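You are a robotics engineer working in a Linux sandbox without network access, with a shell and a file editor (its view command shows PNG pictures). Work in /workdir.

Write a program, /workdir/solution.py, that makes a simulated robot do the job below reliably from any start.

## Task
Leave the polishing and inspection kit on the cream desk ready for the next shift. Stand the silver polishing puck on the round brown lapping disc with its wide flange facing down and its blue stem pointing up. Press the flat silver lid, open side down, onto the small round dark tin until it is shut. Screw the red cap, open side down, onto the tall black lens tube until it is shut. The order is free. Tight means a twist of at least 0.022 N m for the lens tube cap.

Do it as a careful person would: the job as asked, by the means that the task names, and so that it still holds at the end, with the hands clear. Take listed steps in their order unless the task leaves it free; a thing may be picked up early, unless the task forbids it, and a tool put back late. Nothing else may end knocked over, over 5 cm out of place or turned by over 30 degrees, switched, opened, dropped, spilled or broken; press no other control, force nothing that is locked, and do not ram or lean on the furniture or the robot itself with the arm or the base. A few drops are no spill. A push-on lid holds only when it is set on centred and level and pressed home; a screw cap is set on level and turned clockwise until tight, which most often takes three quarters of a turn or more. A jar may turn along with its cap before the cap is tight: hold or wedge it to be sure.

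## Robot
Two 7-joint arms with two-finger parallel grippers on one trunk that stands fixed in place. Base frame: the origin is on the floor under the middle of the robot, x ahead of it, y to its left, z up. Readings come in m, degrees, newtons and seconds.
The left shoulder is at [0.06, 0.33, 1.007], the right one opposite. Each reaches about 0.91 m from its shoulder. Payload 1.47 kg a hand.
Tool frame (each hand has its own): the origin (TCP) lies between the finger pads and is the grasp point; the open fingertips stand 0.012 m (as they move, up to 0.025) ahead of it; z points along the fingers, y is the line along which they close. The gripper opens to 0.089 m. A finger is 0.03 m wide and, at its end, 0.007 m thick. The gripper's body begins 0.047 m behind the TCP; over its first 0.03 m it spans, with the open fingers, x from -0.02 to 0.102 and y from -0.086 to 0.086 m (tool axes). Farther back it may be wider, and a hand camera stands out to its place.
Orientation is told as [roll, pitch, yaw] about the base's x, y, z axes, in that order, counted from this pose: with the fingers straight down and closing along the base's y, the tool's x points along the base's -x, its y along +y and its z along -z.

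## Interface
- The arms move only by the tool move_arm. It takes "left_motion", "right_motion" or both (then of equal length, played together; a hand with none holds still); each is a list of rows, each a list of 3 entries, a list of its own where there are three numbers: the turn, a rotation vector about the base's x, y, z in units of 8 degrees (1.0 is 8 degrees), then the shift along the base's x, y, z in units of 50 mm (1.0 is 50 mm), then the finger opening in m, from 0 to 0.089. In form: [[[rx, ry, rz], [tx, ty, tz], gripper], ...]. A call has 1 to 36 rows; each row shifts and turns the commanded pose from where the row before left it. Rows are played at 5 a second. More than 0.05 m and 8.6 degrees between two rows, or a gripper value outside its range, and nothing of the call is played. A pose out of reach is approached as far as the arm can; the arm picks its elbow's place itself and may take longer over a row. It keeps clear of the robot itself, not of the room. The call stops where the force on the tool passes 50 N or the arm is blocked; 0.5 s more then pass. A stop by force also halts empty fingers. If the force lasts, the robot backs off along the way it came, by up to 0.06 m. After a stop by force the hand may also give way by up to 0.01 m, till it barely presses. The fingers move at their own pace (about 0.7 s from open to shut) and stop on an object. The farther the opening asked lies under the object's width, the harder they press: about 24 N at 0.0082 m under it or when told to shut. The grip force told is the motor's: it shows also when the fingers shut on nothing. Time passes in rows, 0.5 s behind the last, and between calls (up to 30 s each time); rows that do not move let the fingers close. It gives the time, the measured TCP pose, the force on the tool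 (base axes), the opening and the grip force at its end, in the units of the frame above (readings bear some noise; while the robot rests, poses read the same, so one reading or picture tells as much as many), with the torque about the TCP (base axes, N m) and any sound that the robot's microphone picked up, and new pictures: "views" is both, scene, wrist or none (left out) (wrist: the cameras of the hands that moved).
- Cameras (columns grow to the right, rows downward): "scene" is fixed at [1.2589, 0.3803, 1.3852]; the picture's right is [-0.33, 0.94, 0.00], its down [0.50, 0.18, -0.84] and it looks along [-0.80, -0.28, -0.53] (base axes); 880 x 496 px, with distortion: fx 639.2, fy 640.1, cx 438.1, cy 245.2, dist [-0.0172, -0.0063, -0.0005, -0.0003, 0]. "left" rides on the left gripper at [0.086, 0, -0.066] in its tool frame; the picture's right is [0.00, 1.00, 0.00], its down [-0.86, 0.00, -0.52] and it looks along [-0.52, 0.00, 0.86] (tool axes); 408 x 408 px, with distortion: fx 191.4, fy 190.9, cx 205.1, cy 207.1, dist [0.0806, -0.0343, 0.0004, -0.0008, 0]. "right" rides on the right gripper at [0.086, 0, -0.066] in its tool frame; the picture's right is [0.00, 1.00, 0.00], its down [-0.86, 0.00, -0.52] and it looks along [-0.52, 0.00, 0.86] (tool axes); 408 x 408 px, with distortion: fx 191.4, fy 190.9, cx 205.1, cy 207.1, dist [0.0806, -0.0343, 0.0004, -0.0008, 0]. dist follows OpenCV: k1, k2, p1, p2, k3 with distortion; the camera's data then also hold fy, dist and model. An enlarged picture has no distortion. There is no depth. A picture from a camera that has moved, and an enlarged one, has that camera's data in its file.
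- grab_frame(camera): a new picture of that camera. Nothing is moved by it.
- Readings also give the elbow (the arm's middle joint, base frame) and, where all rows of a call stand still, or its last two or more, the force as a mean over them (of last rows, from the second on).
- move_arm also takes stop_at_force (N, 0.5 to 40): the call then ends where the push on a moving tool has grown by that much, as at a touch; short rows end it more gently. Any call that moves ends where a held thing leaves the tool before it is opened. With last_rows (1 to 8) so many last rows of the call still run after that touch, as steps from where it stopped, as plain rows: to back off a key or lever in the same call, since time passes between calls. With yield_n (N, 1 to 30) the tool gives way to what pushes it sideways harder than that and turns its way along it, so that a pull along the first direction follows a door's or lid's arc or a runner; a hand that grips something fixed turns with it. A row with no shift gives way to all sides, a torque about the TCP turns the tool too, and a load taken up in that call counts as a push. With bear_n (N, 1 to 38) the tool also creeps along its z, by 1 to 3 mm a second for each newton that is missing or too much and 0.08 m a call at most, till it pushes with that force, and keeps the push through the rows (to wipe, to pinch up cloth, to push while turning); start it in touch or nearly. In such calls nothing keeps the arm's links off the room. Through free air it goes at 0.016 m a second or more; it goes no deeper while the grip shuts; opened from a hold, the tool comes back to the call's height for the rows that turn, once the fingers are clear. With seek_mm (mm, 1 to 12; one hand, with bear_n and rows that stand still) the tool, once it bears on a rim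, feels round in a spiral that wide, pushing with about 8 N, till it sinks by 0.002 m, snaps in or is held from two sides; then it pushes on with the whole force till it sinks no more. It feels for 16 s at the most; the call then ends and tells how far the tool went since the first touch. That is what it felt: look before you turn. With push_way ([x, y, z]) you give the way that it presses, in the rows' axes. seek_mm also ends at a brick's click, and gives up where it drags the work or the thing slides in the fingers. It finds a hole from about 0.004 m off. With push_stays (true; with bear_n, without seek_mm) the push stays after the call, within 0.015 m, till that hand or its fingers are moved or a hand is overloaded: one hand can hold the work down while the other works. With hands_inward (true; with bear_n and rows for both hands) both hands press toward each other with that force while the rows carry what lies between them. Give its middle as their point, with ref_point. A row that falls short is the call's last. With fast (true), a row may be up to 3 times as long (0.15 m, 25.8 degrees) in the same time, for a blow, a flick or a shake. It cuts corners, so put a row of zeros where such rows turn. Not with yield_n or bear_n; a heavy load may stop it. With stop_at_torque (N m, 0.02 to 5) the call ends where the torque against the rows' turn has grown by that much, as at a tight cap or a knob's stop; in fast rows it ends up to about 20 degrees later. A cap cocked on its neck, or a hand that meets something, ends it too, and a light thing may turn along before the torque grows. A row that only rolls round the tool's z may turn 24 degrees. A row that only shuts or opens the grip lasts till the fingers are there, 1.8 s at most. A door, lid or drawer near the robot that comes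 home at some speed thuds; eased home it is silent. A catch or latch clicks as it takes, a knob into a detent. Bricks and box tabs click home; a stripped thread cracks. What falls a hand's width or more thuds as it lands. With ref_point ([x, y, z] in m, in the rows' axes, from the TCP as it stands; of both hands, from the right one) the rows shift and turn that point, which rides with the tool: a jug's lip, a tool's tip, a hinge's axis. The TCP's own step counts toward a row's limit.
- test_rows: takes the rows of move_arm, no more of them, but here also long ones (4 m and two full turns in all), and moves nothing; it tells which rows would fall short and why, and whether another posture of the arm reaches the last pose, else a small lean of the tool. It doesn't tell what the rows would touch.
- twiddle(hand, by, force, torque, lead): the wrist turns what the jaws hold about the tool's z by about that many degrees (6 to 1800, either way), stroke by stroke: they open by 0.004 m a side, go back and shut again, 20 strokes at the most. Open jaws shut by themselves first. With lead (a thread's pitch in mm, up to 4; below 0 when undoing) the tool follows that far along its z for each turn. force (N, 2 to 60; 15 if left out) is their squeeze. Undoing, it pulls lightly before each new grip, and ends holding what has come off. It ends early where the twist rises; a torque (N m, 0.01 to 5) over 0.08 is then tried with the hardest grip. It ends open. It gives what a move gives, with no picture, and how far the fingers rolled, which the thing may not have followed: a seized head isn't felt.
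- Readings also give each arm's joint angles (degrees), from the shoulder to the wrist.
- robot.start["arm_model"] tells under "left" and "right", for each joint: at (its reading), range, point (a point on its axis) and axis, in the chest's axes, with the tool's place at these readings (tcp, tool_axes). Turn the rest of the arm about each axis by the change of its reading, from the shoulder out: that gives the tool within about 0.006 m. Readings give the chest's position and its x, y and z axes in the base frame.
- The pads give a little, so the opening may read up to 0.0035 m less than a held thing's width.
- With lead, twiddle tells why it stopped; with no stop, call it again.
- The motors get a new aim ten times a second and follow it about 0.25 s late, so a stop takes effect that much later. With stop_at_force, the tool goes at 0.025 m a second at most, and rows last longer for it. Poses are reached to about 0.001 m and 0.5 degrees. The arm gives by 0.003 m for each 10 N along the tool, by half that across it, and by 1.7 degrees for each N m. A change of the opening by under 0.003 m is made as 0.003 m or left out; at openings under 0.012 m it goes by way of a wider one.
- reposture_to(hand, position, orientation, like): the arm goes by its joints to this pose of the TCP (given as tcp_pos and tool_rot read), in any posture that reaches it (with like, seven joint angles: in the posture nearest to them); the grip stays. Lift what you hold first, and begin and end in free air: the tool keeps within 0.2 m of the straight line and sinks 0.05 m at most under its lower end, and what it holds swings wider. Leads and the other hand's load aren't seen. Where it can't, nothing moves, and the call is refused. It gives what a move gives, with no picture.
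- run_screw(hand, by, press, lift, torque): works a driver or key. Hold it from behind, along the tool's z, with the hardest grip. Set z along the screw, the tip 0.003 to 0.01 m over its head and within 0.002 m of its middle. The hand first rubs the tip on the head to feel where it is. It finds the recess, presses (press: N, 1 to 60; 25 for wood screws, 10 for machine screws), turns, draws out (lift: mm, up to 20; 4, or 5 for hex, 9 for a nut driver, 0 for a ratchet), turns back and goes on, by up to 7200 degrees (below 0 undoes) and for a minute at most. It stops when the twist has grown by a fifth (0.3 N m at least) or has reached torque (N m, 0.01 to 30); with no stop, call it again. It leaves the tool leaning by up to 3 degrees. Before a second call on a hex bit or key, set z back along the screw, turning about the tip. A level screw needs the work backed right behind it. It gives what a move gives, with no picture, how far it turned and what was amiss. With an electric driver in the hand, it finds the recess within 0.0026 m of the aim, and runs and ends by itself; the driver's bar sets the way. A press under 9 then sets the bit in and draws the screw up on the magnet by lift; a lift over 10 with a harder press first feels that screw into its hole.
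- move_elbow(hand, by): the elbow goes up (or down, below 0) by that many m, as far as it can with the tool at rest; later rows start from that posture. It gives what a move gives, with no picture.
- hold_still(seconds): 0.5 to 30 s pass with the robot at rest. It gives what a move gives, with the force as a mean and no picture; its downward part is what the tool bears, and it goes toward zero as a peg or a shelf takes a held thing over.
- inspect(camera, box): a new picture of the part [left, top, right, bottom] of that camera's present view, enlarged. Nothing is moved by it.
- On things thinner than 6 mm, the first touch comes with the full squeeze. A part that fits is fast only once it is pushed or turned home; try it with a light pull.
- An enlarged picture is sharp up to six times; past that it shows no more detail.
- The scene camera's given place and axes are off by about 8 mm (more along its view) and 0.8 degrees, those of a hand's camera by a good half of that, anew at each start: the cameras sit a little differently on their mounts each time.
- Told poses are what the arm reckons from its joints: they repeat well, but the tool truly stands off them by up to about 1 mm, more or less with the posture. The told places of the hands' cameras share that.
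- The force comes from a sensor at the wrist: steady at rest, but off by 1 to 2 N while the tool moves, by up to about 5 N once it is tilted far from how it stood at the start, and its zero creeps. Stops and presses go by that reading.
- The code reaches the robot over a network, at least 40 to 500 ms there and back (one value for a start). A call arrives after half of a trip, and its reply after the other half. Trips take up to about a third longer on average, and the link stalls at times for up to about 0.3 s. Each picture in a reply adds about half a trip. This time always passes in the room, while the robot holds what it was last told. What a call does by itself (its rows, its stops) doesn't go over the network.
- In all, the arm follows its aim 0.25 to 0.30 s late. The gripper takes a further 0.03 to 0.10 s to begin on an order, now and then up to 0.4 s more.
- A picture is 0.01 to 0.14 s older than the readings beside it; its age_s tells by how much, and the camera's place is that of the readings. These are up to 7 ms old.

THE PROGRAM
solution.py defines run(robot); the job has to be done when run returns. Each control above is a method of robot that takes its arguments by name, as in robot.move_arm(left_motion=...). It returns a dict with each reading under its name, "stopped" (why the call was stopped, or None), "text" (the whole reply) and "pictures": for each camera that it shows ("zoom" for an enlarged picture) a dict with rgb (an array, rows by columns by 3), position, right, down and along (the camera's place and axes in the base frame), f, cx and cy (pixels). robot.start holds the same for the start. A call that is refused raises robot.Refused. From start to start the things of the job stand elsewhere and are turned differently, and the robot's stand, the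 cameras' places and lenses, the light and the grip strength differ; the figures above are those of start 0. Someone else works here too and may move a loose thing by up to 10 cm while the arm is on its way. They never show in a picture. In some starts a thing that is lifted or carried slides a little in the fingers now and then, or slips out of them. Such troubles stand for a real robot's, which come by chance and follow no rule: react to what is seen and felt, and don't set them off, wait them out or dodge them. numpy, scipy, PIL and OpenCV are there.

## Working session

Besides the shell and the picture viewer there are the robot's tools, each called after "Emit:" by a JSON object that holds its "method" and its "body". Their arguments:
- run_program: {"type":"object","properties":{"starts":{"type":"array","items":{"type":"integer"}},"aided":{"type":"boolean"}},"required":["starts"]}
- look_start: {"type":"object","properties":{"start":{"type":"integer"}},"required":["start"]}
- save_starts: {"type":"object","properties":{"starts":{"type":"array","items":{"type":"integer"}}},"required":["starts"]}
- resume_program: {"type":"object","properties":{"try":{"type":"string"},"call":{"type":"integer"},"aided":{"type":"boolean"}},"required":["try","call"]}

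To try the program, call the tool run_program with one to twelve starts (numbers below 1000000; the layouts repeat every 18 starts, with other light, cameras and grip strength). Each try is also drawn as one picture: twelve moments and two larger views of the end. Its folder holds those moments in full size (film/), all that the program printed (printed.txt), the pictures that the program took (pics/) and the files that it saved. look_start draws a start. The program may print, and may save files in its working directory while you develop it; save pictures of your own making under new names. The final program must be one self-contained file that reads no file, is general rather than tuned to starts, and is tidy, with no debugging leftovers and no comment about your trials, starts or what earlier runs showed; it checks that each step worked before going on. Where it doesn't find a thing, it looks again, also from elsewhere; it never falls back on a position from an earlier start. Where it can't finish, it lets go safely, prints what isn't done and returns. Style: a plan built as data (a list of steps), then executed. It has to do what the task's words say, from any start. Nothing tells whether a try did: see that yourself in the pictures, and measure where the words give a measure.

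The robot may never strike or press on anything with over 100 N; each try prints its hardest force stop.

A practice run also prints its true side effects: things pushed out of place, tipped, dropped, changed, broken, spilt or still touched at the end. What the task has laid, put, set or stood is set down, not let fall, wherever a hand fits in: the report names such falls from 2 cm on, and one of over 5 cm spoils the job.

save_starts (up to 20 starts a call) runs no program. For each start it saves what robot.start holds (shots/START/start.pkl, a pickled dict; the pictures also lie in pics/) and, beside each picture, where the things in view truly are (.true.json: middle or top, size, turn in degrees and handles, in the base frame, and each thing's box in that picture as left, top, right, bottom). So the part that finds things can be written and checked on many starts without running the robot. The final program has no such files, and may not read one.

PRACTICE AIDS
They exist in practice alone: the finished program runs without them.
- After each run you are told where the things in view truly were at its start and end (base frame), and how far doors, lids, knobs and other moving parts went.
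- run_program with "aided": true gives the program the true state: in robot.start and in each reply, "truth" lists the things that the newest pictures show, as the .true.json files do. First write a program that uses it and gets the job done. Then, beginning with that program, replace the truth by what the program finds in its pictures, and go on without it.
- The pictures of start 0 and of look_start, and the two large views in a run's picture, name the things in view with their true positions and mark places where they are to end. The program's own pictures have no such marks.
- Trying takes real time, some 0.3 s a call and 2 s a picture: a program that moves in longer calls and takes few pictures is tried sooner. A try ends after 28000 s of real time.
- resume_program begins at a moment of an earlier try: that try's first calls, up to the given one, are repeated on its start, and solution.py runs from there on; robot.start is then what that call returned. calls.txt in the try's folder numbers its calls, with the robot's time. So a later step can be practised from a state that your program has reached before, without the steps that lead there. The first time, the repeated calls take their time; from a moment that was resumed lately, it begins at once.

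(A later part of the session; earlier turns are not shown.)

```bash
cd /workdir; cat src/10_head.py src/20_view.py src/30_fit.py
```

```text
"""Leaves the polishing and inspection kit ready: puck on the disc, tin shut, lens tube capped.

The hand cameras survey the desk, which gives the places of the six things and a map of what
else stands there. Each step of PLAN then picks a hand and a grip that reach and stay clear,
measures again from close by before every contact, and checks its own result.
Lengths are in metres and angles in degrees, in the robot's base frame unless said otherwise.
"""
import itertools
from dataclasses import dataclass

import cv2
import numpy as np
from scipy import ndimage
from scipy.optimize import least_squares
from scipy.spatial import cKDTree
from scipy.spatial.transform import Rotation


@dataclass(frozen=True)
class Step:
    """Set `thing` on `onto`; once it rests within `tolerance` of its seat, do the Job method `finish`."""
    words: str
    thing: str
    onto: str
    tolerance: float
    finish: str


PLAN = [
    Step("press the lid onto the tin", "lid", "tin", 0.0024, "press"),
    Step("screw the cap onto the lens tube", "cap", "tube", 0.02, "screw"),
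    Step("stand the puck on the lapping disc", "puck", "disc", 0.015, "leave"),
]


@dataclass(frozen=True)
class Shape:
    """A round thing: cylinders (radius, foot, top), edges that show (radius, height), the radius
    of an open mouth, the share of its edges that a good fit bears out, and whether it is
    known by its red outline alone."""
    solids: tuple
    rings: tuple
    mouth: float = 0.0
    support: float = 0.72
    red: bool = False

    @property
    def radius(self):
        return max(solid[0] for solid in self.solids)

    @property
    def height(self):
        return max(solid[2] for solid in self.solids)


SHAPES = {
    "puck": Shape(((0.02175, 0.001, 0.0071), (0.0207, 0.0071, 0.0079), (0.0073, 0.0079, 0.0432)),
                  ((0.02175, 0.0071), (0.0207, 0.0079), (0.007, 0.0432))),
    "disc": Shape(((0.0605, 0.0, 0.004),), ((0.0607, 0.0), (0.0605, 0.004)), support=0.55),
    "lid": Shape(((0.02095, 0.0011, 0.0044), (0.01985, 0.0044, 0.0052)),
                 ((0.02095, 0.0011), (0.02095, 0.0044), (0.01985, 0.0052))),
    "tin": Shape(((0.01985, 0.001, 0.016),),
                 ((0.01985, 0.001), (0.01985, 0.016), (0.0173, 0.016), (0.0162, 0.0104)), mouth=0.0171),
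    "cap": Shape(((0.0175, 0.0012, 0.01115),), ((0.01765, 0.0012), (0.0175, 0.01115)), red=True),
    "tube": Shape(((0.0149, 0.0, 0.1),), ((0.0149, 0.0), (0.01495, 0.1), (0.01235, 0.1))),
}


@dataclass(frozen=True)
class Grip:
    """How a thing is held: its width, the opening to approach with, the fingertips' height over
    its foot, how high its foot comes to rest over its target, how far short of the target it is
    held to leave that in sight, and the tilts the tool may have."""
    width: float
    opening: float
    tips: float
    seat: float
    short: float
    tilts: tuple

    def offset(self, tilt):
        """The held thing's foot in the tool frame; tilted fingers hold it near their low corner."""
        aside, sin, cos = np.clip(tilt / 1000, -0.008, 0.008), np.sin(np.radians(tilt)), np.cos(np.radians(tilt))
        below = self.tips + (0.016 - abs(aside)) * abs(sin)
        return np.array([-aside - below * sin, 0, tip_ahead(self.width) + below * cos])


GRIPS = {
    "lid": Grip(0.0408, 0.054, 0.0006, 0.001, 0.045, (0, 5, -5, 10, 15)),
    "cap": Grip(0.0348, 0.048, 0.002, 0.002, 0.045, (0, 6, -6, 12, 18, 25)),
    "puck": Grip(0.0155, 0.032, 0.017, 0.0, 0.0, (0, 10, 20, 30, 40, 48, 55, 62)),
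}

UP = np.array([0.0, 0.0, 1.0])
TOOL_DOWN = np.diag([-1.0, 1.0, -1.0])
SIDES = {"left": 1, "right": -1}
ROUNDS = 8          # tries for each step
FAIR_FIT = 0.45     # share of a thing's edges under which it counts as not seen
PARK = 25           # bearing from the shoulder, outward, at which an idle hand waits
HOVER = 0.06        # height over a grip from which a thing is measured
TRANSIT = 0.16      # height of an empty hand's TCP over the desk while it travels
MARGIN = 0.012      # room that a travelling hand keeps
BEAR = 13           # newtons on the cap while it is turned
LEAN = 0.25         # how far a downward push has to lean toward the shoulder to stay in place
TIGHT = 0.035       # twist in newton metres at which the cap counts as shut
FREE_RUN = 90       # least turn that a cap on its thread makes before it binds

# The hand behind the palm, as (low corner, high corner) in the tool frame: housing, its side box,
# the wrist, the camera and its bracket.
HAND_BOXES = np.array([
    ((-0.033, -0.052, -0.15), (0.037, 0.052, -0.08)),
    ((-0.056, -0.018, -0.119), (-0.03, 0.018, -0.083)),
    ((-0.04, -0.053, -0.29), (0.04, 0.04, -0.12)),
    ((0.072, -0.024, -0.1), (0.11, 0.024, -0.064)),
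    ((0.03, -0.024, -0.125), (0.09, 0.024, -0.088)),
])

# How well each thing serves as a mark for calibrating a camera.
MARKS = {"cap": 1.2, "tin": 1.2, "disc": 0.2, "lid": 0.0, "puck": 0.0, "tube": -0.5}

# Swing of the heading, tilt, and where the thing's top lies in the tool frame.
CALIBRATION_VIEWS = (
    (0, 25, (0.02, 0.0, 0.22)),
    (-80, 0, (0.0, 0.0, 0.15)),
    (-40, 25, (0.07, -0.05, 0.15)),
    (0, 0, (0.0, 0.0, 0.08)),
    (40, 0, (0.05, 0.06, 0.15)),
    (80, 0, (0.0, 0.0, 0.15)),
)


class Trouble(Exception):
    """Something did not go as expected; the step has to look again and start over."""


# ----------------------------------------------------------------------------------- geometry
# A pose is (x, y, z, heading, tilt): the TCP, the direction in which the camera stands out from
# the fingers, and how far the fingers lean from straight down toward that direction.

def ramp(value, low, high):
    return np.clip((value - low) / (high - low), 0, 1)


def turn(vector):
    """The rotation matrix of a rotation vector given in degrees."""
    return Rotation.from_rotvec(vector, degrees=True).as_matrix()


def tool_axes(roll, pitch, yaw):
    return Rotation.from_euler("xyz", [roll, pitch, yaw], degrees=True).as_matrix() @ TOOL_DOWN


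def axes_of(pose):
    return tool_axes(0, pose[4], pose[3] + 180)


def heading_way(heading):
    return np.array([np.cos(np.radians(heading)), np.sin(np.radians(heading)), 0.0])


def pose_for(point, offset, heading, tilt):
    """The pose that brings a point of the tool frame, `offset`, to `point`."""
    return np.r_[point - tool_axes(0, tilt, heading + 180) @ offset, heading, tilt]


def shifted(pose, shift):
    return np.r_[pose[:3] + shift, pose[3:]]


def at_height(pose, z):
    return np.r_[pose[:2], z, pose[3:]]


def between(start, goal, pace):
    """Poses from start (left out) to goal, at most `pace` and 7.5 degrees apart."""
    count = max(np.linalg.norm((goal - start)[:3]) / pace, np.linalg.norm((goal - start)[3:]) / 7.5)
    return list(np.linspace(start, goal, int(count) + 2)[1:])


def surface_points(shape, grown=0.0):
    """Points on the walls of a thing that stands at the origin."""
    ring = np.array([heading_way(angle) for angle in range(0, 360, 15)])
    return np.vstack([(radius + grown) * ring + z * UP for radius, foot, top in shape.solids
                      for z in np.linspace(foot, top, int((top - foot) / 0.01) + 2)])


def slack(name):
    """How far a held thing can slide down before it leaves the fingers."""
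    return SHAPES[name].height - GRIPS[name].tips


def tip_ahead(gap):
    """How far the fingertips stand ahead of the TCP; they swing on links of 55 mm."""
    return np.sqrt(0.055 ** 2 - (gap / 2 - 0.009) ** 2) - 0.03


def finger_boxes(gap):
    """Fingers, their links and the palm as (low corner, high corner) boxes in the tool frame."""
    tip, half = tip_ahead(gap), gap / 2
    knuckle = np.array([half + 0.014, tip - 0.039])
    corner = np.array([np.interp(gap, [0, 0.06, 0.089], v)
                       for v in ([0.053, 0.078, 0.087], [-0.036, -0.052, -0.064])])
    spans = [(half, half + 0.007, tip - 0.04, tip), (half, half + 0.0135, -0.047, tip - 0.0095)]
    for a, b in itertools.pairwise(np.linspace(knuckle, corner, 5)):
        spans.append((half, b[0], min(-0.047, b[1] - 0.022), a[1]))
    boxes = [((-0.016, y0, z0), (0.016, y1, z1)) for y0, y1, z0, z1 in spans]
    boxes += [((-0.016, -y1, z0), (0.016, -y0, z1)) for y0, y1, z0, z1 in spans]
    return np.array(boxes + [((-0.023, -0.052, -0.08), (0.031, 0.052, -0.047))])


# ---------------------------------------------------------------------------------- pictures

class View:
    """An undistorted picture with its camera, and a mask of what the hand does not cover."""

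    def __init__(self, picture, hand):
        rgb, f = picture["rgb"], picture["f"]
        self.K = np.array([[f, 0, picture["cx"]], [0, picture.get("fy", f), picture["cy"]], [0, 0, 1.0]])
        free = np.full(rgb.shape[:2], 255, np.uint8)
        if "dist" in picture:
            rgb, free = (cv2.undistort(a, self.K, np.array(picture["dist"], float)) for a in (rgb, free))
        self.log, self.free = np.log(rgb.astype(np.float32) + 20), free == 255
        u, _, vt = np.linalg.svd([picture["right"], picture["down"], picture["along"]])
        self.R, self.origin = u @ vt, np.array(picture["position"], float)
        if hand.mount is not None:
            self.origin = self.origin + self.R.T @ hand.mount[:3]
            self.R = turn(hand.mount[3:]).T @ self.R
        margin = 0.007 if hand.mount is None else 0.0012
        for low, high in finger_boxes(hand.gap):
            corners = np.array(list(itertools.product(*zip(low - margin, high + margin))))
            self.cover(hand.tcp + corners @ hand.axes.T)

    def cover(self, points):
        """Masks out what a convex body with these corners hides."""
        pixels = self.project(points[(points - self.origin) @ self.R[2] > 0.005])
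        self.free = cv2.fillConvexPoly(self.free.astype(np.uint8), cv2.convexHull(pixels.astype(np.int32)), 0) > 0

    def project(self, points):
        q = (np.asarray(points) - self.origin) @ (self.K @ self.R).T
        return q[..., :2] / np.maximum(q[..., 2:], 1e-4)

    def slopes(self, blur, red):
        """The slopes of colour, or of redness, along columns and rows; a sharp edge reads its step."""
        blur, log = max(blur, 0.8), np.dstack([self.log[..., 0] - self.log[..., 1]] * 3) / 3 if red else self.log
        smooth = cv2.GaussianBlur(log, (0, 0), blur) * np.float32(np.hypot(blur, 1) * 2.5 / 8)
        return cv2.Sobel(smooth, -1, 1, 0), cv2.Sobel(smooth, -1, 0, 1)

    def plane(self, z):
        """The homography from (x, y) on the level plane at height z into the picture."""
        x0, y0, z0 = self.origin
        return self.K @ self.R @ np.array([[1, 0, -x0], [0, 1, -y0], [0, 0, z - z0]])

    def on_plane(self, pixels, z):
        rays = np.c_[pixels, np.ones(len(pixels))] @ np.linalg.inv(self.K @ self.R).T
        return self.origin + rays * ((z - self.origin[2]) / rays[:, 2])[:, None]


def edge_cloud(views):
    """The edges in pictures from one moving camera, as points in space (a sweep of level planes)."""
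    features = []
    for view in views:
        log = cv2.GaussianBlur(view.log, (0, 0), 0.8)
        log = log - np.median(log[:len(log) // 2].reshape(-1, 3), 0)
        grey = log.mean(2)
        feature = np.dstack([grey, 2 * (log[..., 0] - log[..., 2]),
                             cv2.Sobel(grey, -1, 1, 0) / 2, cv2.Sobel(grey, -1, 0, 1) / 2])
        feature[~ndimage.binary_erosion(view.free, iterations=2)] = 9
        features.append(feature)
    eye = np.mean([view.origin[2] for view in views])
    heights = eye - 1 / np.linspace(1 / 0.68, 1 / 0.14, 200)
    patch = np.array(list(itertools.product((-2, 0, 2), repeat=2)))
    clouds = []
    for view, feature in zip(views, features):
        slopes = (feature[..., 2:] * 1000).astype(np.int16)
        edges = cv2.Canny(slopes[..., 0].copy(), slopes[..., 1].copy(), 50, 90, L2gradient=True)
        pixels = np.argwhere((edges > 0) & ndimage.binary_erosion(view.free, iterations=6))[:, ::-1]
        pixels = pixels[(view.on_plane(pixels, heights[0])[:, 0] > 0.38) & (pixels.sum(1) % 2 == 0)]
        patches = pixels[:, None] + patch
        own = feature[patches[..., 1], patches[..., 0]]
        near = np.argsort([np.linalg.norm(v.origin - view.origin) for v in views])[1:5]
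        cost = np.zeros((len(heights), len(near), len(pixels)), np.float32)
        for (k, z), (n, j) in itertools.product(enumerate(heights), enumerate(near)):
            there = cv2.perspectiveTransform(patches.astype(np.float32),
                                             views[j].plane(z) @ np.linalg.inv(view.plane(z)))
            other = cv2.remap(features[j], there, None, cv2.INTER_LINEAR, borderValue=(9, 9, 9, 9))
            cost[k, n] = np.minimum(cv2.absdiff(other, own), 0.5).reshape(len(pixels), -1).mean(1)
        cost = np.sort(cost, 1)[:, :2].mean(1)
        best = cost.argmin(0)
        rival = np.where(abs(np.arange(len(heights))[:, None] - best) > 5, cost, 9).min(0)
        sure = (cost.min(0) < 0.75 * rival) & (best > 0) & (best < len(heights) - 1)
        clouds.append(view.on_plane(pixels[sure], heights[best[sure]]))
    trees = [cKDTree(cloud) for cloud in clouds]
    return np.vstack([cloud[sum(tree.query(cloud)[0] < 0.006 for tree in trees) >= 2] for cloud in clouds])


def commonest_level(cloud):
    """The height at which most edges lie, which is about that of the desk."""
    levels = np.arange(cloud[:, 2].min(), cloud[:, 2].max(), 0.001)
    counts = np.array([np.sum(abs(cloud[:, 2] - z) < 0.005) for z in levels])
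    return float(levels[counts.argmax()]) - 0.003


class TopView:
    """Top views of the desk, merged from several pictures, in which the things are searched."""
    CELL = 0.002
    CORNER = np.array([0.4, -0.76])
    SIZE = (310, 700)

    def __init__(self, views, desk):
        self.views, self.desk, self.levels = views, desk, {}
        self.cream = []
        for view in views:
            top = self._warp(view, 0.0)[::4, ::4].reshape(-1, 3)
            top = top[~np.isnan(top[:, 0])]
            pale = top[(top[:, 0] - top[:, 2] < 0.9) & (top[:, 0] - top[:, 1] < 0.35)]
            pale = pale if len(pale) else view.log.reshape(-1, 3)
            self.cream.append(np.median(pale[pale[:, 1] >= np.percentile(pale[:, 1], 30)], 0))

    def _warp(self, view, height):
        cells = np.array([[0, self.CELL, self.CORNER[0]], [self.CELL, 0, self.CORNER[1]], [0, 0, 1]])
        matrix = view.plane(self.desk + height) @ cells
        log = np.where(view.free[..., None], view.log, np.nan).astype(np.float32)
        top = cv2.warpPerspective(log, matrix, self.SIZE[::-1], borderValue=(np.nan,) * 3,
                                  flags=cv2.INTER_LINEAR | cv2.WARP_INVERSE_MAP)
        rows, columns = np.ogrid[:self.SIZE[0], :self.SIZE[1]]
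        top[matrix[2, 0] * columns + matrix[2, 1] * rows + matrix[2, 2] < 0.02] = np.nan
        return top

    def colours(self, height):
        """Lightness, redness and blueness against the desk's cream, on a plane above the desk."""
        if height not in self.levels:
            tops = np.sort([self._warp(v, height) - c for v, c in zip(self.views, self.cream)], 0)
            count = (~np.isnan(tops)).sum(0, keepdims=True)
            middle = sum(np.take_along_axis(tops, np.maximum(count - k, 0) // 2, 0)[0] for k in (0, 1)) / 2
            red, green, blue = np.nan_to_num(middle).transpose(2, 0, 1)
            self.levels[height] = ((red + green + blue) / 3, red - green, blue - (red + green) / 2)
        return self.levels[height]

    def _sectors(self, image, inner, outer, count=8):
        """The means of an image over the sectors of a ring round each cell."""
        reach = int(outer / self.CELL) + 1
        x, y = np.mgrid[-reach:reach + 1, -reach:reach + 1] * self.CELL
        ring = (np.hypot(x, y) >= inner) & (np.hypot(x, y) <= outer)
        sector = (np.arctan2(y, x) / (2 * np.pi) * count).round() % count
        kernels = [(ring & (sector == k)).astype(np.float32) for k in range(count)]
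        return np.array([cv2.filter2D(image.astype(np.float32), -1, k / k.sum()) for k in kernels])

    def _spot(self, image, inside, outside, spare=1):
        """By how much a round patch outdoes its surroundings in all but `spare` directions."""
        return np.sort(self._sectors(image, *inside) - self._sectors(image, *outside), 0)[spare]

    def score(self, name):
        """About 1 where the thing stands on the desk or on the disc, about 0 elsewhere."""
        def core(image, radius):
            return self._sectors(image, 0, radius, 1)[0]

        light, red, blue = self.colours(0.005)
        stem = self._spot(ramp(self.colours(0.038)[2], 0.2, 0.55), (0.001, 0.005), (0.013, 0.019), 2)
        brown = ramp(red, 0.12, 0.24) * ramp(-red, -0.8, -0.65) * ramp(blue, -0.5, -0.35)
        disc = self._spot(brown, (0.035, 0.056), (0.064, 0.074), 2)
        if name == "cap":
            score = self._spot(ramp(self.colours(0.012)[1], 0.45, 0.75), (0.004, 0.014), (0.022, 0.028))
        elif name == "disc":
            score = disc
        elif name == "tube":
            dark = [ramp(-self.colours(height)[0], 0.7, 1.1) for height in (0.1, 0.05, 0.005)]
            top = self._spot(dark[0], (0.003, 0.012), (0.019, 0.024), 3)
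            score = np.minimum.reduce([top, core(dark[1], 0.009), core(dark[2], 0.009)])
        elif name == "tin":
            light = self.colours(0.012)[0]
            outer = self._spot(light, (0.026, 0.031), (0.016, 0.021), 2)
            inner = self._spot(light, (0.002, 0.009), (0.016, 0.021), 1)
            wall = self._sectors(light, 0.016, 0.021, 1)[0]
            score = ramp(np.minimum(outer, inner), 0, 0.3) * ramp(wall, -1.3, -1.0)
        elif name == "puck":
            score = ramp(stem, 0, 0.7) * ramp(self._spot(blue, (0.01, 0.018), (0.025, 0.031), 2), -0.03, 0.08)
        else:
            score = ramp(self._spot(np.minimum(blue, 0.12), (0.006, 0.016), (0.024, 0.03), 1), 0, 0.1)
            score *= ramp(core(light, 0.016), -1.1, -0.8) * ramp(-ndimage.maximum_filter(stem, 15), -0.4, -0.2)
            score *= ramp(-self._sectors(blue, 0.0, 0.03, 1)[0], -0.25, -0.15)
            score *= ramp(-self._sectors(blue, 0.004, 0.019).max(0), -0.6, -0.45)
        light, red, blue = self.colours(0.005)
        cream = ramp(light, -0.7, -0.4) * ramp(-abs(red), -0.2, -0.1) * ramp(-abs(blue), -0.3, -0.15)
        ground = np.maximum(cream, core(disc > 0.5, 0.06) > 0.001)
        around = self._sectors(ground, SHAPES[name].radius + 0.006, SHAPES[name].radius + 0.02, 1)[0]
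        return cv2.GaussianBlur(score * ramp(around, 0.3, 0.7), (0, 0), 1.0)

    def find(self, name, doubts):
        """The score and the foot of a thing's likeliest place; doubted places count for less."""
        cells = self.CORNER + np.indices(self.SIZE).transpose(1, 2, 0) * self.CELL
        score = self.score(name) * ramp(-cells[..., 0], -1.0, -0.85)
        for place in doubts:
            score[np.linalg.norm(cells - place[:2], axis=2) < 0.02] *= 0.7
        best = np.unravel_index(score.argmax(), score.shape)
        patches, _ = ndimage.label(score >= 0.85 * score[best])
        return float(score[best]), np.append(cells[patches == patches[best]].mean(0), self.desk)


# ------------------------------------------------------------------------- measuring a thing

@dataclass
class Sighting:
    """A thing in a view: the ends of its axis, and the share of its edges that the view bears out."""
    view: View
    foot: np.ndarray
    top: np.ndarray
    support: float


def visible_edges(shape, eye):
    """Points on those edges of a shape at the origin that show from the eye, and the edges' directions."""
    points, tangents = [], []
    for radius, height in shape.rings:
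        angles = np.linspace(0, 2 * np.pi, int(np.clip(radius / 0.0002, 40, 120)), endpoint=False)
        points.append(np.c_[radius * np.cos(angles), radius * np.sin(angles), 0 * angles + height])
        tangents.append(np.c_[-np.sin(angles), np.cos(angles), 0 * angles])
    aside = np.linalg.norm(eye[:2])
    for (radius, foot, top), side in itertools.product(shape.solids, (1, -1)):
        if aside > 1.2 * radius:
            angle = np.arctan2(eye[1], eye[0]) + side * np.arccos(radius / aside)
            step = 0.0015 * np.linalg.norm(eye - top * UP) / aside
            heights = np.arange(foot + step, top - step, step)
            points.append([radius * np.cos(angle), radius * np.sin(angle), 0] + heights[:, None] * UP)
            tangents.append(np.tile(UP, (len(heights), 1)))
    points, tangents = np.vstack(points), np.vstack(tangents)
    rays, shown = eye - points, np.ones(len(points), bool)
    for radius, foot, top in shape.solids:
        enter, leave = (np.maximum((z - points[:, 2]) / rays[:, 2], 0) for z in (foot, top))
        nearest = np.clip(-(points * rays)[:, :2].sum(1) / (rays[:, :2] ** 2).sum(1), enter, leave)
        passes = np.linalg.norm((points + nearest[:, None] * rays)[:, :2], axis=1)
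        leaves = np.linalg.norm((points + leave[:, None] * rays)[:, :2], axis=1)
        shown &= (leave <= 0) | (passes > radius - 1e-6) | ((leaves < shape.mouth) & (enter <= 0))
    if shape.red:
        shown &= (points[:, 2] < shape.height) | (points[:, :2] @ eye[:2] < shape.radius ** 2)
    return points[shown], tangents[shown]


def fit_shape(view, shape, guess, freedoms):
    """Lays a shape's edges over a picture. Each of the three freedoms is the farthest that the
    thing's foot may lie from the guess in one way; the last is along the line of sight."""
    per_mm = view.K[0, 0] / ((guess + shape.height * UP - view.origin) @ view.R[2]) / 1000
    free = view.free.astype(np.float32)

    def outline(shares):
        foot = guess + shares @ freedoms
        points, tangents = visible_edges(shape, view.origin - foot)
        pixels = view.project(foot + points)
        along = view.project(foot + points + 1e-4 * tangents) - pixels
        return points, pixels, along[:, ::-1] * [1, -1] / np.linalg.norm(along, axis=1, keepdims=True)

    def contrast(slopes, spots, normals):
        """The step in colour across the edges at these spots, and whether the spots are in sight."""
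        spots = spots.astype(np.float32)
        dx, dy, seen = (cv2.remap(image, spots, None, cv2.INTER_LINEAR) for image in (*slopes, free))
        step = np.linalg.norm(dx * normals[:, None, :1] + dy * normals[:, None, 1:], axis=2)
        return step * (seen == 1), seen == 1

    def search(middle, spans, blur):
        """The best of a grid of shares of the freedoms, spaced to suit the blur."""
        slopes, trials = view.slopes(blur * per_mm, shape.red), []
        steps = blur / sweeps
        grids = [np.unique(np.clip(m + step * np.arange(-(span // step), span // step + 1), -1, 1))
                 for m, span, step in zip(middle, spans, steps)]
        shifts = np.array(list(itertools.product(*grids[:2])))
        for depth in grids[2]:
            points, _, normals = outline(np.r_[middle[:2], depth])
            spots = guess + depth * freedoms[2] + points[:, None] + shifts @ freedoms[:2]
            step, seen = contrast(slopes, view.project(spots), normals)
            merit = np.where(seen, step / (step + 0.25), 0.3).mean(0)
            trials.append((merit.max(), *shifts[merit.argmax()], depth))
        return np.array(max(trials)[1:])

    shares = np.zeros(3)
    points, pixels, normals = outline(shares)
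    moves = [((view.project(guess + way / 10 + points) - pixels) * normals).sum(1) for way in freedoms]
    sweeps = 10 * np.percentile(np.abs(moves), 90, axis=1) / per_mm
    shares = search(shares, np.ones(3), 1.0)
    shares = search(shares, 1.7 / sweeps, 0.4)
    slopes = view.slopes(0.17 * per_mm, shape.red)
    for span in (1.0, 0.8, 0.6, 0.6):
        points, pixels, normals = outline(shares)
        offsets = np.linspace(-1, 1, 31) * max(span * per_mm, 1.5)
        step, seen = contrast(slopes, pixels[:, None] + offsets[:, None] * normals[:, None], normals)
        peaks = (step > np.roll(step, 1, 1)) & (step >= np.roll(step, -1, 1)) & seen.all(1, keepdims=True)
        merit = np.where(peaks, np.sqrt(step), 0) * np.hanning(len(offsets)) ** 0.5
        best = merit.argmax(1)
        strength = np.where(merit.max(1) > 0, step[np.arange(len(step)), best], 0)
        found, weights = pixels + offsets[best, None] * normals, np.minimum(strength / 0.2, 1)

        def misfit(trial):
            miss = ((view.project(guess + trial @ freedoms + points) - found) * normals).sum(1) / per_mm
            return weights * np.arctan(miss / 0.4)

        shares = least_squares(lambda trial: np.r_[misfit(trial), trial], shares, bounds=(-1, 1)).x
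    shown, foot = seen.all(1), guess + shares @ freedoms
    borne_out = (strength > 0.08) & (abs(misfit(shares)) < 0.8 * weights)
    support = float(borne_out.sum() / max(shown.sum(), 0.35 * len(shown)))
    return Sighting(view, foot, foot + shape.height * UP, support)
```

```bash
cd /workdir; cat src/40_hand.py src/50_room.py
```

```text
# ------------------------------------------------------------------------------------- a hand

@dataclass
class Load:
    """What a hand holds: its name, its foot in the tool frame, and the pose in which it was taken."""
    name: str
    offset: np.ndarray
    source: np.ndarray


class Hand:
    """One arm with its readings, its motions and its camera."""

    def __init__(self, robot, name):
        self.robot, self.name, self.side = robot, name, SIDES[name]
        self.shoulder = np.array([0.06, 0.33 * self.side, 1.007])
        self.mount = self.load = None
        self.sightings, self.heard_snap = [], False
        self._read(robot.start)
        self.opening = min(self.gap, 0.089)
        self.lens = View(robot.start["pictures"][name], self)
        self.lens.origin, self.lens.R = (self.lens.origin - self.tcp) @ self.axes, self.lens.R @ self.axes

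    def _read(self, reply):
        roll, pitch, yaw = reply[f"{self.name}_tool_rot"]
        self.tcp, self.axes = np.array(reply[f"{self.name}_tcp_pos"]), tool_axes(roll, pitch, yaw)
        bearing = self.bearing(self.tcp)
        self.pose = np.r_[self.tcp, bearing + (yaw - bearing) % 360 - 180, pitch]
        self.gap = reply[f"{self.name}_finger_gap"]
        self.force = np.array(reply[f"{self.name}_ft_force"])
        self.torque = np.array(reply[f"{self.name}_wrist_torque"])
        return reply

    def bearing(self, point):
        return np.degrees(np.arctan2(point[1] - self.shoulder[1], point[0] - self.shoulder[0]))

    def reaches(self, pose):
        """Whether the wrist is near enough to the shoulder and its last joint is within range."""
        x, y, z = (pose[:3] - self.shoulder) @ axes_of(pose)
        return np.hypot(np.hypot(x, y) - 0.076, z - 0.247) < 0.64 and abs(np.arctan2(y, x)) < 2.75

    def drawn_in(self, pose):
        """The pose, moved toward the shoulder by as much as it takes to reach it."""
        inward = -heading_way(self.bearing(pose))
        options = [shifted(pose, back * inward) for back in np.arange(0, 0.1, 0.005)]
        return next(filter(self.reaches, options), pose)

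    def ready_pose(self, bearing):
        return np.r_[self.shoulder + 0.38 * heading_way(bearing) + 0.07 * UP, bearing, 0]

    def repose(self, pose):
        """Goes to a pose near the trunk by the joints, which also puts the elbow back on top."""
        like = [-self.side * self.bearing(pose), -20, 0, 115, 0, 85, 0]
        self._read(self.robot.reposture_to(hand=self.name, position=pose[:3].tolist(),
                                           orientation=[0, pose[4], pose[3] % 360 - 180], like=like))

    def play(self, poses, **options):
        """Moves through these poses, one a row. Returns the reply of the last call."""
        places = [self.tcp] + [pose[:3] for pose in poses]
        frames = [self.axes] + [axes_of(pose) for pose in poses]
        rows = [[(Rotation.from_matrix(b @ a.T).as_rotvec(degrees=True) / 8).tolist(),
                 ((q - p) / 0.05).tolist(), self.opening]
                for p, q, a, b in zip(places, places[1:], frames, frames[1:])]
        for first in range(0, len(rows), 36):
            reply = self._read(self.robot.move_arm(**{f"{self.name}_motion": rows[first:first + 36]}, **options))
            self.heard_snap |= "snap" in reply["text"]
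            if reply["stopped"]:
                break
        if self.load and self.gap < GRIPS[self.load.name].width - 0.006:
            name, self.load = self.load.name, None
            raise Trouble(f"the {name} slipped out of the fingers")
        return reply

    def move(self, *goals, guarded=False):
        """Moves in straight lines through free air; guarded, it goes slowly and stops at a touch."""
        pace = 0.005 if guarded else 0.02 if self.load else 0.035
        legs = itertools.pairwise([self.pose, *goals])
        reply = self.play([pose for start, goal in legs for pose in between(start, goal, pace)],
                          **({"stop_at_force": 5} if guarded else {}))
        if reply["stopped"]:
            raise Trouble(f"the {self.name} arm was stopped on its way")

    def settle(self, goal):
        """Takes out what is left of an error after a move or a push."""
        for _ in range(4):
            if np.linalg.norm(goal[:3] - self.tcp) < 0.0008 and abs(goal - self.pose)[3:].max() < 0.7:
                break
            self.move(goal)

    def touch_down(self, pose, early):
        """Sinks toward a pose, slowly from `early` above it on. Returns whether it felt a touch."""
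        if self.tcp[2] > pose[2] + early + 0.002:
            self.move(shifted(pose, early * UP), guarded=True)
        self.settle(shifted(pose, early * UP))
        rows = between(self.pose, at_height(self.pose, pose[2] - 0.007), 0.0007)
        return bool(self.play(rows, stop_at_force=3)["stopped"])

    def push_way(self):
        """Down, and a little toward the shoulder, because the arm gives outward under a push."""
        return -UP - LEAN * heading_way(self.bearing(self.tcp))

    def bear(self, poses, force, **options):
        """Moves through these poses while pressing down."""
        return self.play(poses, bear_n=force, push_way=self.push_way().tolist(), **options)

    def ease_off(self):
        """Takes back what is left of a push."""
        self.move(shifted(self.pose, -0.0005 * max(self.force[2], 1) * self.push_way()))

    def round_about(self, offset, heading):
        """The poses that turn the hand to this heading about the upright through a point of the tool."""
        headings = np.linspace(self.pose[3], heading, int(abs(heading - self.pose[3]) / 7.5) + 2)
        return [pose_for(self.tcp + self.axes @ offset, offset, each, self.pose[4]) for each in headings[1:]]

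    def try_twist(self, angle, force):
        """Turns the held thing clockwise under a push. Returns the twist that it resists with."""
        def twist():
            return (self.torque + np.cross(self.tcp - self.load_foot(), self.force))[2]

        self.bear([self.pose] * 8, force)
        before = twist()
        self.bear(self.round_about(self.load.offset, self.pose[3] - angle), force)
        return twist() - before

    def grip(self, opening):
        self.opening = opening
        still = [[[0, 0, 0], [0, 0, 0], opening]] * 2
        self._read(self.robot.move_arm(**{f"{self.name}_motion": still}))

    def load_foot(self):
        return self.tcp + self.axes @ self.load.offset

    def view(self, reply, camera):
        """A picture as a view in which the held thing is masked."""
        view = View(reply["pictures"][camera], self)
        if self.load:
            view.cover(self.load_foot() + surface_points(SHAPES[self.load.name], 0.003))
        return view

    def look(self):
        return self.view(self.robot.grab_frame(camera=self.name), self.name)

    def close_up(self, name, foot, reach):
        """An enlarged view of the place where a thing is expected."""
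        hull = foot + surface_points(SHAPES[name], reach)
        pixels = self.lens.project((hull - self.tcp) @ self.axes)
        size = len(self.lens.free)
        half = int(np.clip(np.ptp(pixels, axis=0).max() / 2 + 5, 34, size / 2))
        left, top = np.clip((pixels.min(0) + pixels.max(0)) / 2 - half, 0, size - 2 * half).astype(int).tolist()
        reply = self.robot.inspect(camera=self.name, box=[left, top, left + 2 * half, top + 2 * half])
        return self.view(reply, "zoom")

    def measure(self, name, foot, reach, depth=0.002):
        """Measures an upright thing that stands within `reach` of this foot and `depth` of its level."""
        view = self.close_up(name, foot, reach)
        ray = view.origin - foot
        return fit_shape(view, SHAPES[name], foot, np.array([[reach, 0, 0], [0, reach, 0], depth * ray / ray[2]]))

    def fit_mount(self, desk=None):
        """Finds how the camera sits on the hand from its sightings of one thing on the desk.
        Returns the height of the desk, which is found along with it unless it is given."""
        def misfit(unknown):
            shift, twist, foot = unknown[:3], unknown[3:6], np.r_[unknown[6:8], desk or unknown[8]]
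            misses = [shift / 0.005, twist / 0.6]
            for sighting in self.sightings:
                view, top = sighting.view, foot + sighting.top - sighting.foot
                seen = view.R @ (sighting.top - view.origin)
                miss = turn(twist).T @ (view.R @ (top - view.origin) - shift) - seen
                misses.append((miss - 0.7 * seen * (miss @ seen) / (seen @ seen)) / 0.0002)
            return np.concatenate(misses)

        first = np.r_[np.zeros(6), np.mean([sighting.foot for sighting in self.sightings], 0)]
        result = least_squares(misfit, first, loss="soft_l1", x_scale="jac")
        if desk is None and np.percentile(abs(result.fun[6:]), 85) > 3:
            raise Trouble(f"the views of the {self.name} camera do not agree")
        self.mount = result.x[:6]
        return desk or result.x[8]


# ------------------------------------------------------------------ the desk and what is on it

class Desk:
    """The height of the desk, the places of the job's things, and all else that is in the way."""

    def __init__(self):
        self.height = None
        self.places, self.doubts = {}, {name: [] for name in SHAPES}
        self.clutter = np.empty((0, 3))

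    def top_of(self, name):
        return self.places[name] + SHAPES[name].height * UP

    def seat(self, step):
        return self.top_of(step.onto) + GRIPS[step.thing].seat * UP

    def raised(self, name):
        """Whether a thing is taken to rest on another one."""
        return name in self.places and self.places[name][2] > self.height + 0.0025

    def level(self, height):
        """Corrects the height of the desk and of the things on it."""
        self.places = {name: place + (height - self.height) * UP for name, place in self.places.items()}
        self.height = height

    def front(self):
        """How near to the robot the desk reaches at the least."""
        return min((place[0] for place in self.places.values()), default=0)

    def lose(self, name):
        """Notes that a thing is not at its place, and returns the trouble to be raised."""
        self.doubts[name].append(self.places[name])
        self.places[name] = at_height(self.places[name], self.height)
        return Trouble(f"the {name} is not where it was expected")

    def search(self, tops, name):
        """Where top views show a thing, as a dictionary that is empty if they do not."""
        score, place = max((top.find(name, self.doubts[name]) for top in tops), key=lambda found: found[0])
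        return {name: place} if score > 0.25 else {}

    def search_pair(self, sweeps, tops, step):
        """Notes the places of a step's two things, of which one may lie on the other and hide it."""
        found = self.search(tops, step.thing) | self.search(tops, step.onto)
        overlap = SHAPES[step.onto].radius + 0.7 * SHAPES[step.thing].radius
        if len(found) < 2 or np.linalg.norm(found[step.thing] - found[step.onto]) < overlap:
            seat = self.height + SHAPES[step.onto].height + GRIPS[step.thing].seat
            if stacked := self.search([TopView(views, seat) for views in sweeps], step.thing):
                found = {step.onto: at_height(stacked[step.thing], self.height)} | found | stacked
        self.places = {name: place for name, place in self.places.items() if name not in (step.thing, step.onto)}
        self.places |= found

    def digest(self, sweeps, steps):
        """Reads the places of these steps' things and the clutter from each hand's survey views."""
        cloud = np.vstack([edge_cloud(views) for views in sweeps])
        self.height = self.height or commonest_level(cloud)
        tops = [TopView(views, self.height) for views in sweeps]
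        for step in steps:
            self.search_pair(sweeps, tops, step)
        for name, place in self.places.items():
            beside = np.linalg.norm((cloud - place)[:, :2], axis=1) - SHAPES[name].radius
            cloud = cloud[(beside > 0.012) | (cloud[:, 2] > place[2] + SHAPES[name].height + 0.03)]
        cloud = cloud[cloud[:, 2] > self.height + 0.012]
        cloud = cloud[cKDTree(cloud).query(cloud, k=6)[0][:, -1] < 0.01]
        cloud = cloud[(cloud[:, 2] < self.height + 0.1) | (cKDTree(cloud).query(cloud, k=20)[0][:, -1] < 0.04)]
        cloud = cloud[np.argsort(-cloud[:, 2])]
        peaks = cloud[np.unique((cloud[:, :2] / 0.005).round(), axis=0, return_index=True)[1]]
        columns = (peaks - np.arange(0, 0.5, 0.012)[:, None, None] * UP).reshape(-1, 3)
        self.clutter = columns[columns[:, 2] > self.height]

    def obstacles(self, *without):
        things = [foot + surface_points(SHAPES[name]) for name, foot in self.places.items() if name not in without]
        return np.vstack([self.clutter, *things])


def clearance(obstacles, hand, pose, gap, load=None):
    """The least distance, up to 0.04, between the obstacles and a hand with its forearm and load."""
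    axes = axes_of(pose)
    local = (obstacles - pose[:3]) @ axes
    boxes = np.concatenate([finger_boxes(gap), HAND_BOXES])
    near = local[np.all((local > boxes.min((0, 1)) - 0.04) & (local < boxes.max((0, 1)) + 0.04), axis=1)]
    outside = np.maximum(np.maximum(boxes[:, None, 0] - near, near - boxes[:, None, 1]), 0)
    distances = [np.sqrt((outside ** 2).sum(2).min(initial=1))]
    wrist = pose[:3] - 0.247 * axes[:, 2]
    high = obstacles[obstacles[:, 2] > wrist[2] - 0.1]
    distances.append(line_distance(high, wrist, wrist - 0.25 * heading_way(hand.bearing(wrist))) - 0.055)
    if load:
        shape, around = SHAPES[load.name], obstacles - pose[:3] - axes @ load.offset
        beside, below = np.hypot(around[:, 0], around[:, 1]) - shape.radius, -around[:, 2] - slack(load.name)
        distances.append(np.hypot(np.maximum(beside, 0), np.maximum(below, 0)).min(initial=1))
    return min(0.04, *distances)


def line_distance(points, start, end):
    way = end - start
    shares = np.clip((points - start) @ way / (way @ way), 0, 1)
    return np.linalg.norm(points - start - shares[:, None] * way, axis=1).min(initial=1)


def best_stance(obstacles, hand, foot, offset, tilt, gap):
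    """The roomiest pose with this tilt that brings the tool's point `offset` to `foot`, and its merit."""
    best = (-np.inf, None)
    for swing in np.arange(-150, 151, 10):
        pose = pose_for(foot, offset, hand.bearing(foot) + swing, tilt)
        if hand.reaches(pose) and hand.reaches(shifted(pose, 0.03 * UP)):
            eye = pose[:3] + axes_of(pose) @ hand.lens.origin + HOVER * UP
            room = clearance(obstacles, hand, pose, gap)
            sight = min(line_distance(obstacles, foot, eye), 0.02)
            merit = np.log(np.clip(room, 0, 0.025) + 0.001) + 25 * sight - abs(swing) / 500 - abs(tilt) / 25
            if room > 0.002 and merit > best[0]:
                best = (merit, pose)
    return best


def ways_across(hand, first, last, front):
    """Ways between two poses with their costs. What is carried should stay over the desk."""
    yield 0, [first, last]
    yield 1 if hand.load else 0.01, [first, *(np.r_[min(pose[0], 0.47), pose[1:]] for pose in (first, last)), last]
    for aside, angle, turned in itertools.product((0.04, 0.08, 0.13), range(0, 360, 45), (0.5, 0, 1)):
        via = np.r_[(first + last)[:3] / 2 + aside * heading_way(angle), (first + turned * (last - first))[3:]]
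        if hand.load and via[0] > front and hand.reaches(via):
            yield aside, [first, via, last]


def route(obstacles, hand, goal, lowest, front):
    """Waypoints to the goal: up or down, across by the cheapest clear way, and down."""
    def clear(poses, margin):
        return all(clearance(obstacles, hand, pose, max(hand.gap, hand.opening), hand.load) > margin for pose in poses)

    def along(waypoints):
        legs = [leg for leg in itertools.pairwise(waypoints) if not np.allclose(*np.delete(leg, 2, axis=1))]
        return (pose for start, end in legs for pose in between(start, end, 0.012))

    for margin in (MARGIN, 0.004):
        options = []
        for rise in (0, 0.02, 0.05, 0.09, 0.13):
            ends = [hand.drawn_in(at_height(pose, lowest + rise)) for pose in (hand.pose, goal)]
            if clear(ends, margin):
                options += [(4 * rise + cost, way) for cost, way in ways_across(hand, *ends, front)]
        for _, way in sorted(options, key=lambda option: option[0]):
            if clear(along([hand.pose, *way, goal]), margin):
                return [*way, goal]
    raise Trouble("no clear way was found")
```

```bash
cd /workdir; cat src/60_job.py
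```

```text
# ------------------------------------------------------------------------------------ the job

class Job:
    """Carries out the steps of a plan with both hands."""

    def __init__(self, robot, plan):
        self.robot, self.pending = robot, list(plan)
        self.hands = [Hand(robot, name) for name in SIDES]
        self.desk = Desk()
        self.surveyed = False
        self.felt_heights = []
        self.lifted = set()
        self.threaded = 0

    def run(self):
        for hand in self.hands:
            self.unfold(hand)
        for _ in range(ROUNDS):
            for step in list(self.pending):
                try:
                    self.perform(step)
                    self.pending.remove(step)
                    print(f"done: {step.words}")
                except (Trouble, self.robot.Refused) as trouble:
                    print(f"trouble while trying to {step.words}: {trouble}")
                    self.surveyed = False
                self.clear(*self.hands)
        for step in self.pending:
            print(f"not done: {step.words}")

    def perform(self, step):
        """Looks at the thing, and sets it on its target again until it is centred and finished.
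        One that was lifted and never let go has fallen, and is set down anew wherever it lies."""
        if not self.surveyed:
            self.survey()
        for name in (step.thing, step.onto):
            if name not in self.desk.places:
                raise Trouble(f"the {name} was not found")
        for _ in range(5):
            hand, pose = self.choose_grip(step)
            self.clear(*[other for other in self.hands if other is not hand])
            hand.grip(GRIPS[step.thing].opening)
            self.hover(hand, shifted(pose, HOVER * UP))
            miss = self.locate(hand, step.thing) - self.desk.seat(step)
            seated = np.hypot(*miss[:2]) < step.tolerance and step.thing not in self.lifted
            if seated and getattr(self, step.finish)(hand, step):
                return
            self.take(hand, step.thing, *pose[3:])
            self.set_on(hand, step)
        raise Trouble(f"the {step.thing} does not seat on the {step.onto}")

    # Getting about

    def unfold(self, hand):
        """Lifts a hand from wherever it is and parks it, with its camera turned outward."""
        hand.play(between(hand.pose, at_height(hand.pose, max(hand.tcp[2], 0.95)), 0.035))
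        hand.play(between(hand.pose, np.r_[min(hand.tcp[0], 0.45), hand.tcp[1], 1.12, hand.pose[3:]], 0.035))
        hand.play(between(hand.pose, np.r_[0.42, 0.36 * hand.side, 1.17, hand.pose[3:]], 0.035))
        hand.repose(hand.ready_pose(PARK * hand.side))

    def parked(self, hand):
        return np.linalg.norm(hand.ready_pose(PARK * hand.side)[:3] - hand.tcp) < 0.01

    def in_the_way(self, hand, *without):
        return self.desk.obstacles(*without, hand.load and hand.load.name)

    def go(self, hand, goal):
        """Takes a hand to a pose: high above the small things if empty, as low as can be if not."""
        if self.parked(hand):
            hand.repose(hand.ready_pose(hand.bearing(goal)))
        lowest = goal[2] if hand.load else max(self.desk.height + TRANSIT, min(goal[2], hand.tcp[2]))
        hand.move(*route(self.in_the_way(hand), hand, goal, lowest, self.desk.front()))

    def hover(self, hand, pose):
        """Goes to this pose, or as far above it as leaves room all round."""
        obstacles = self.in_the_way(hand)
        options = [hand.drawn_in(shifted(pose, rise * UP)) for rise in np.arange(0, 0.12, 0.01)]
        self.go(hand, next((option for option in options
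                            if clearance(obstacles, hand, option, hand.gap, hand.load) > MARGIN), options[-1]))

    def clear(self, *hands):
        """Puts back what these hands still hold and parks them; if that fails, by the plainest way."""
        for hand, plain in itertools.product(hands, (False, False, True, True)):
            try:
                if hand.load:
                    self.put_down(hand, hand.pose if plain else hand.load.source)
                if plain and not self.parked(hand):
                    self.unfold(hand)
                elif not self.parked(hand):
                    self.go(hand, hand.ready_pose(hand.bearing(hand.tcp)))
                    hand.repose(hand.ready_pose(PARK * hand.side))
            except (Trouble, self.robot.Refused) as trouble:
                print(f"trouble while clearing the {hand.name} hand: {trouble}")
                self.surveyed = False

    # Finding the things

    def survey(self):
        """Sweeps both cameras over the desk; each is calibrated the first time."""
        wanted = [step for step in self.pending if not self.desk.raised(step.thing)]
        self.desk.digest([self.sweep(hand) for hand in self.hands], wanted)
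        if any(hand.mount is None for hand in self.hands):
            for hand in self.hands:
                if hand.mount is None:
                    self.calibrate(hand)
            self.level(np.mean([hand.fit_mount() for hand in self.hands]))
            self.desk.digest([self.sweep(hand) for hand in self.hands], wanted)
        self.surveyed = True

    def sweep(self, hand):
        stations = [np.array([0.43 + 0.06 * (k % 2), hand.side * (0.02 + 0.07 * k), 1.19, 0, 48]) for k in range(8)]
        hand.opening, views = 0.0, []
        hand.repose(hand.ready_pose(hand.bearing(stations[0])))
        for station in stations:
            hand.move(station)
            views.append(hand.look())
        hand.move(hand.ready_pose(PARK * hand.side))
        return views

    def calibrate(self, hand):
        """Looks at the most accessible thing from several sides to learn the camera's true mount."""
        obstacles, options = self.desk.obstacles(), []
        for (name, foot), middle in itertools.product(self.desk.places.items(), (0, -40, 40)):
            poses = [pose_for(foot + SHAPES[name].height * UP, offset, hand.bearing(foot) + middle + swing, tilt)
                     for swing, tilt, offset in CALIBRATION_VIEWS]
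            poses = [pose for pose in poses if hand.reaches(pose) and clearance(obstacles, hand, pose, 0.05) > 0.03]
            merit = len(poses) + MARKS[name] - np.linalg.norm(foot - hand.shoulder)
            options.append((merit - 2 * len(self.desk.doubts[name]), name, poses))
        _, name, poses = max(options, key=lambda option: option[0], default=(0, None, []))
        if len(poses) < 4:
            raise Trouble(f"the {hand.name} camera has nothing to be calibrated on")
        hand.grip(0.05)
        hand.sightings, foot = [], self.desk.places[name]
        try:
            for pose in poses:
                self.go(hand, pose)
                hand.sightings.append(hand.measure(name, foot, 0.028, 0.02))
                if hand.sightings[-1].support < FAIR_FIT:
                    raise Trouble(f"the {hand.name} camera does not see the {name}")
                foot = np.mean([sighting.foot for sighting in hand.sightings], 0)
            hand.fit_mount()
        except Trouble:
            self.desk.doubts[name].append(foot)
            raise
        self.clear(hand)

    def level(self, height):
        """Takes a better height of the desk, which also pins down how the cameras sit."""
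        self.desk.level(height)
        for hand in self.hands:
            hand.fit_mount(height)

    def locate(self, hand, name):
        """Measures a thing at its known place from close by; after a poor fit, again from higher up."""
        place = self.desk.places[name]
        sighting = hand.measure(name, place, 0.012)
        if sighting.support < SHAPES[name].support:
            hand.move(hand.drawn_in(shifted(hand.pose, 0.025 * UP)))
            sighting = max(sighting, hand.measure(name, place, 0.02), key=lambda each: each.support)
        if sighting.support < FAIR_FIT:
            raise self.desk.lose(name)
        self.desk.places[name] = at_height(sighting.foot, place[2])
        return self.desk.places[name]

    # Taking and setting down

    def choose_grip(self, step):
        """The hand and pose that take the thing so that it can also be set on its target."""
        grip, best = GRIPS[step.thing], (-np.inf, None, None)
        source, target = self.desk.places[step.thing], self.desk.seat(step)
        at_target = self.desk.obstacles(step.thing, step.onto)
        at_source = at_target if self.desk.raised(step.thing) else self.desk.obstacles(step.thing)
        for hand, tilt in itertools.product(self.hands, grip.tilts):
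            merit, pose = best_stance(at_source, hand, source, grip.offset(tilt), tilt, grip.opening)
            merit += best_stance(at_target, hand, target, grip.offset(tilt), tilt, grip.opening)[0]
            merit -= np.linalg.norm(target - hand.shoulder) + 0.2 * self.parked(hand)
            best = max(best, (merit, hand, pose), key=lambda option: option[0])
        if best[1] is None:
            raise Trouble(f"no grip takes the {step.thing} to the {step.onto}")
        return best[1:]

    def take(self, hand, name, heading, tilt):
        """Comes down round a measured thing from above and shuts the fingers on it. A flat thing
        on the desk is taken as low as can be, so the fingertips feel for the desk first."""
        grip, foot = GRIPS[name], self.desk.places[name]
        pose = pose_for(foot, grip.offset(tilt), heading, tilt)
        feels = grip.tips < 0.005 and foot[2] < self.desk.height + 0.01
        hand.move(hand.drawn_in(at_height(pose, hand.tcp[2])))
        if feels:
            touch = foot[2] + tip_ahead(hand.gap) * np.cos(np.radians(tilt)) + 0.016 * abs(np.sin(np.radians(tilt)))
            if not hand.touch_down(at_height(pose, touch), 0.007):
                raise self.desk.lose(name)
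            foot, pose = foot + (hand.tcp[2] - touch) * UP, shifted(pose, (hand.tcp[2] - touch) * UP)
        else:
            pose[2] -= 0.002
            hand.move(pose, guarded=True)
        hand.settle(pose)
        hand.grip(0.0)
        if abs(hand.gap - grip.width) > 0.004:
            hand.grip(grip.opening)
            raise self.desk.lose(name)
        hand.load = Load(name, (foot - hand.tcp) @ hand.axes * [1, 0, 1], hand.pose)
        self.lifted.add(name)
        if feels and not self.desk.raised(name):
            self.felt_heights.append(foot[2])
            self.level(min(self.felt_heights))

    def set_on(self, hand, step):
        """Carries the held thing to its target, measures that, sets the thing on it and lets go."""
        grip = GRIPS[step.thing]
        _, pose = best_stance(self.in_the_way(hand, step.onto), hand, self.desk.seat(step), hand.load.offset,
                              hand.pose[4], grip.opening)
        if pose is None:
            raise Trouble(f"there is no room for the hand at the {step.onto}")
        self.hover(hand, shifted(pose, (slack(step.thing) + 1.2 * MARGIN) * UP - grip.short * heading_way(pose[3])))
        self.locate(hand, step.onto)
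        self.land(hand, step, *pose[3:])
        self.release(hand)

    def land(self, hand, step, heading, tilt):
        """Brings the held thing over its seat and lowers it until it touches."""
        seat = self.desk.places[step.thing] = self.desk.seat(step)
        pose = pose_for(seat, hand.load.offset, heading, tilt)
        hand.move(hand.drawn_in(at_height(pose, hand.tcp[2])))
        if not hand.touch_down(pose, slack(step.thing) + 0.004):
            raise self.desk.lose(step.onto)

    def release(self, hand):
        name, hand.load = hand.load.name, None
        self.lifted.remove(name)
        hand.grip(GRIPS[name].opening)

    def put_down(self, hand, pose):
        """Takes the held thing over to this pose and lowers it until it rests on something."""
        name = hand.load.name
        if pose is not hand.pose:
            self.go(hand, hand.drawn_in(at_height(pose, max(hand.tcp[2], pose[2] + slack(name) + MARGIN))))
        drop = hand.load_foot()[2] - self.desk.height
        hand.touch_down(shifted(hand.pose, -drop * UP), drop)
        foot = hand.load_foot()
        self.desk.places[name] = foot if foot[2] > self.desk.height + slack(name) else at_height(foot, self.desk.height)
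        self.release(hand)

    # Finishing a step: the hand hovers over the centred thing; the result is whether it holds

    def leave(self, hand, step):
        """Makes sure that the target is still under the thing."""
        miss = self.locate(hand, step.onto) - self.desk.places[step.thing]
        return np.hypot(*miss[:2]) < step.tolerance

    def press(self, hand, step):
        """Presses the lid's middle with the shut fingers, harder each time, until it snaps."""
        above, heading, tilt = hand.pose[2:]
        tip = [-0.013 * np.sign(tilt) * (abs(tilt) > 1.5), 0, tip_ahead(0)]
        hand.grip(0.0)
        if not hand.touch_down(pose_for(self.desk.top_of(step.thing), tip, heading, tilt), 0.005):
            raise self.desk.lose(step.thing)
        for force in (10, 18, 25, 32, 38):
            hand.bear([hand.pose] * 10, force)
            shut = any(each.heard_snap for each in self.hands)
            if shut:
                break
        hand.move(shifted(hand.pose, -0.03 * hand.push_way()))
        hand.move(at_height(hand.pose, above))
        hand.grip(GRIPS[step.thing].opening)
        self.locate(hand, step.thing)
        return shut

    def free_headings(self, hand, step):
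        """The first and last heading between which the hand can turn clockwise round the cap."""
        obstacles, grip = self.desk.obstacles(step.thing, step.onto), GRIPS[step.thing]
        foot, (start, tilt) = self.desk.places[step.thing], hand.pose[3:]

        def last(heading, way):
            pose = pose_for(foot, grip.offset(tilt), heading + way, tilt)
            free = all(hand.reaches(place) and clearance(obstacles, hand, place, grip.opening) > MARGIN
                       for place in (pose, shifted(pose, 0.03 * UP)))
            return last(heading + way, way) if free else heading

        return last(start, 5), last(start, -5)

    def screw(self, hand, step):
        """Turns the cap clockwise in strokes, bearing down so that the desk holds the tube. The cap
        is shut when it has run freely on the thread and then takes the wanted twist; one that binds
        at once has missed the thread."""
        first, last = self.free_headings(hand, step)
        offset, tilt = GRIPS[step.thing].offset(hand.pose[4]), hand.pose[4]
        for _ in range(int(800 / max(first - last, 40)) + 3):
            force = BEAR * (1.6 if self.threaded > 450 else 1)
            hand.move(*hand.round_about(offset, first))
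            self.locate(hand, step.thing)
            self.take(hand, step.thing, first, tilt)
            hand.bear([hand.pose] * 8, force)
            binds = hand.bear(hand.round_about(hand.load.offset, last), force, stop_at_torque=TIGHT)["stopped"]
            self.threaded += first - hand.pose[3]
            missed = binds and self.threaded < FREE_RUN
            tight = binds and not missed and hand.pose[3] > last + 15 and hand.try_twist(15, force) >= TIGHT
            hand.ease_off()
            self.desk.places[step.thing][:2] = self.desk.places[step.onto][:2] = hand.load_foot()[:2]
            self.release(hand)
            hand.move(hand.drawn_in(shifted(hand.pose, 0.04 * UP)))
            if missed:
                self.threaded = 0
            if missed or tight:
                self.locate(hand, step.thing)
                return tight
        raise Trouble("the cap does not come tight")


def run(robot):
    Job(robot, PLAN).run()
```

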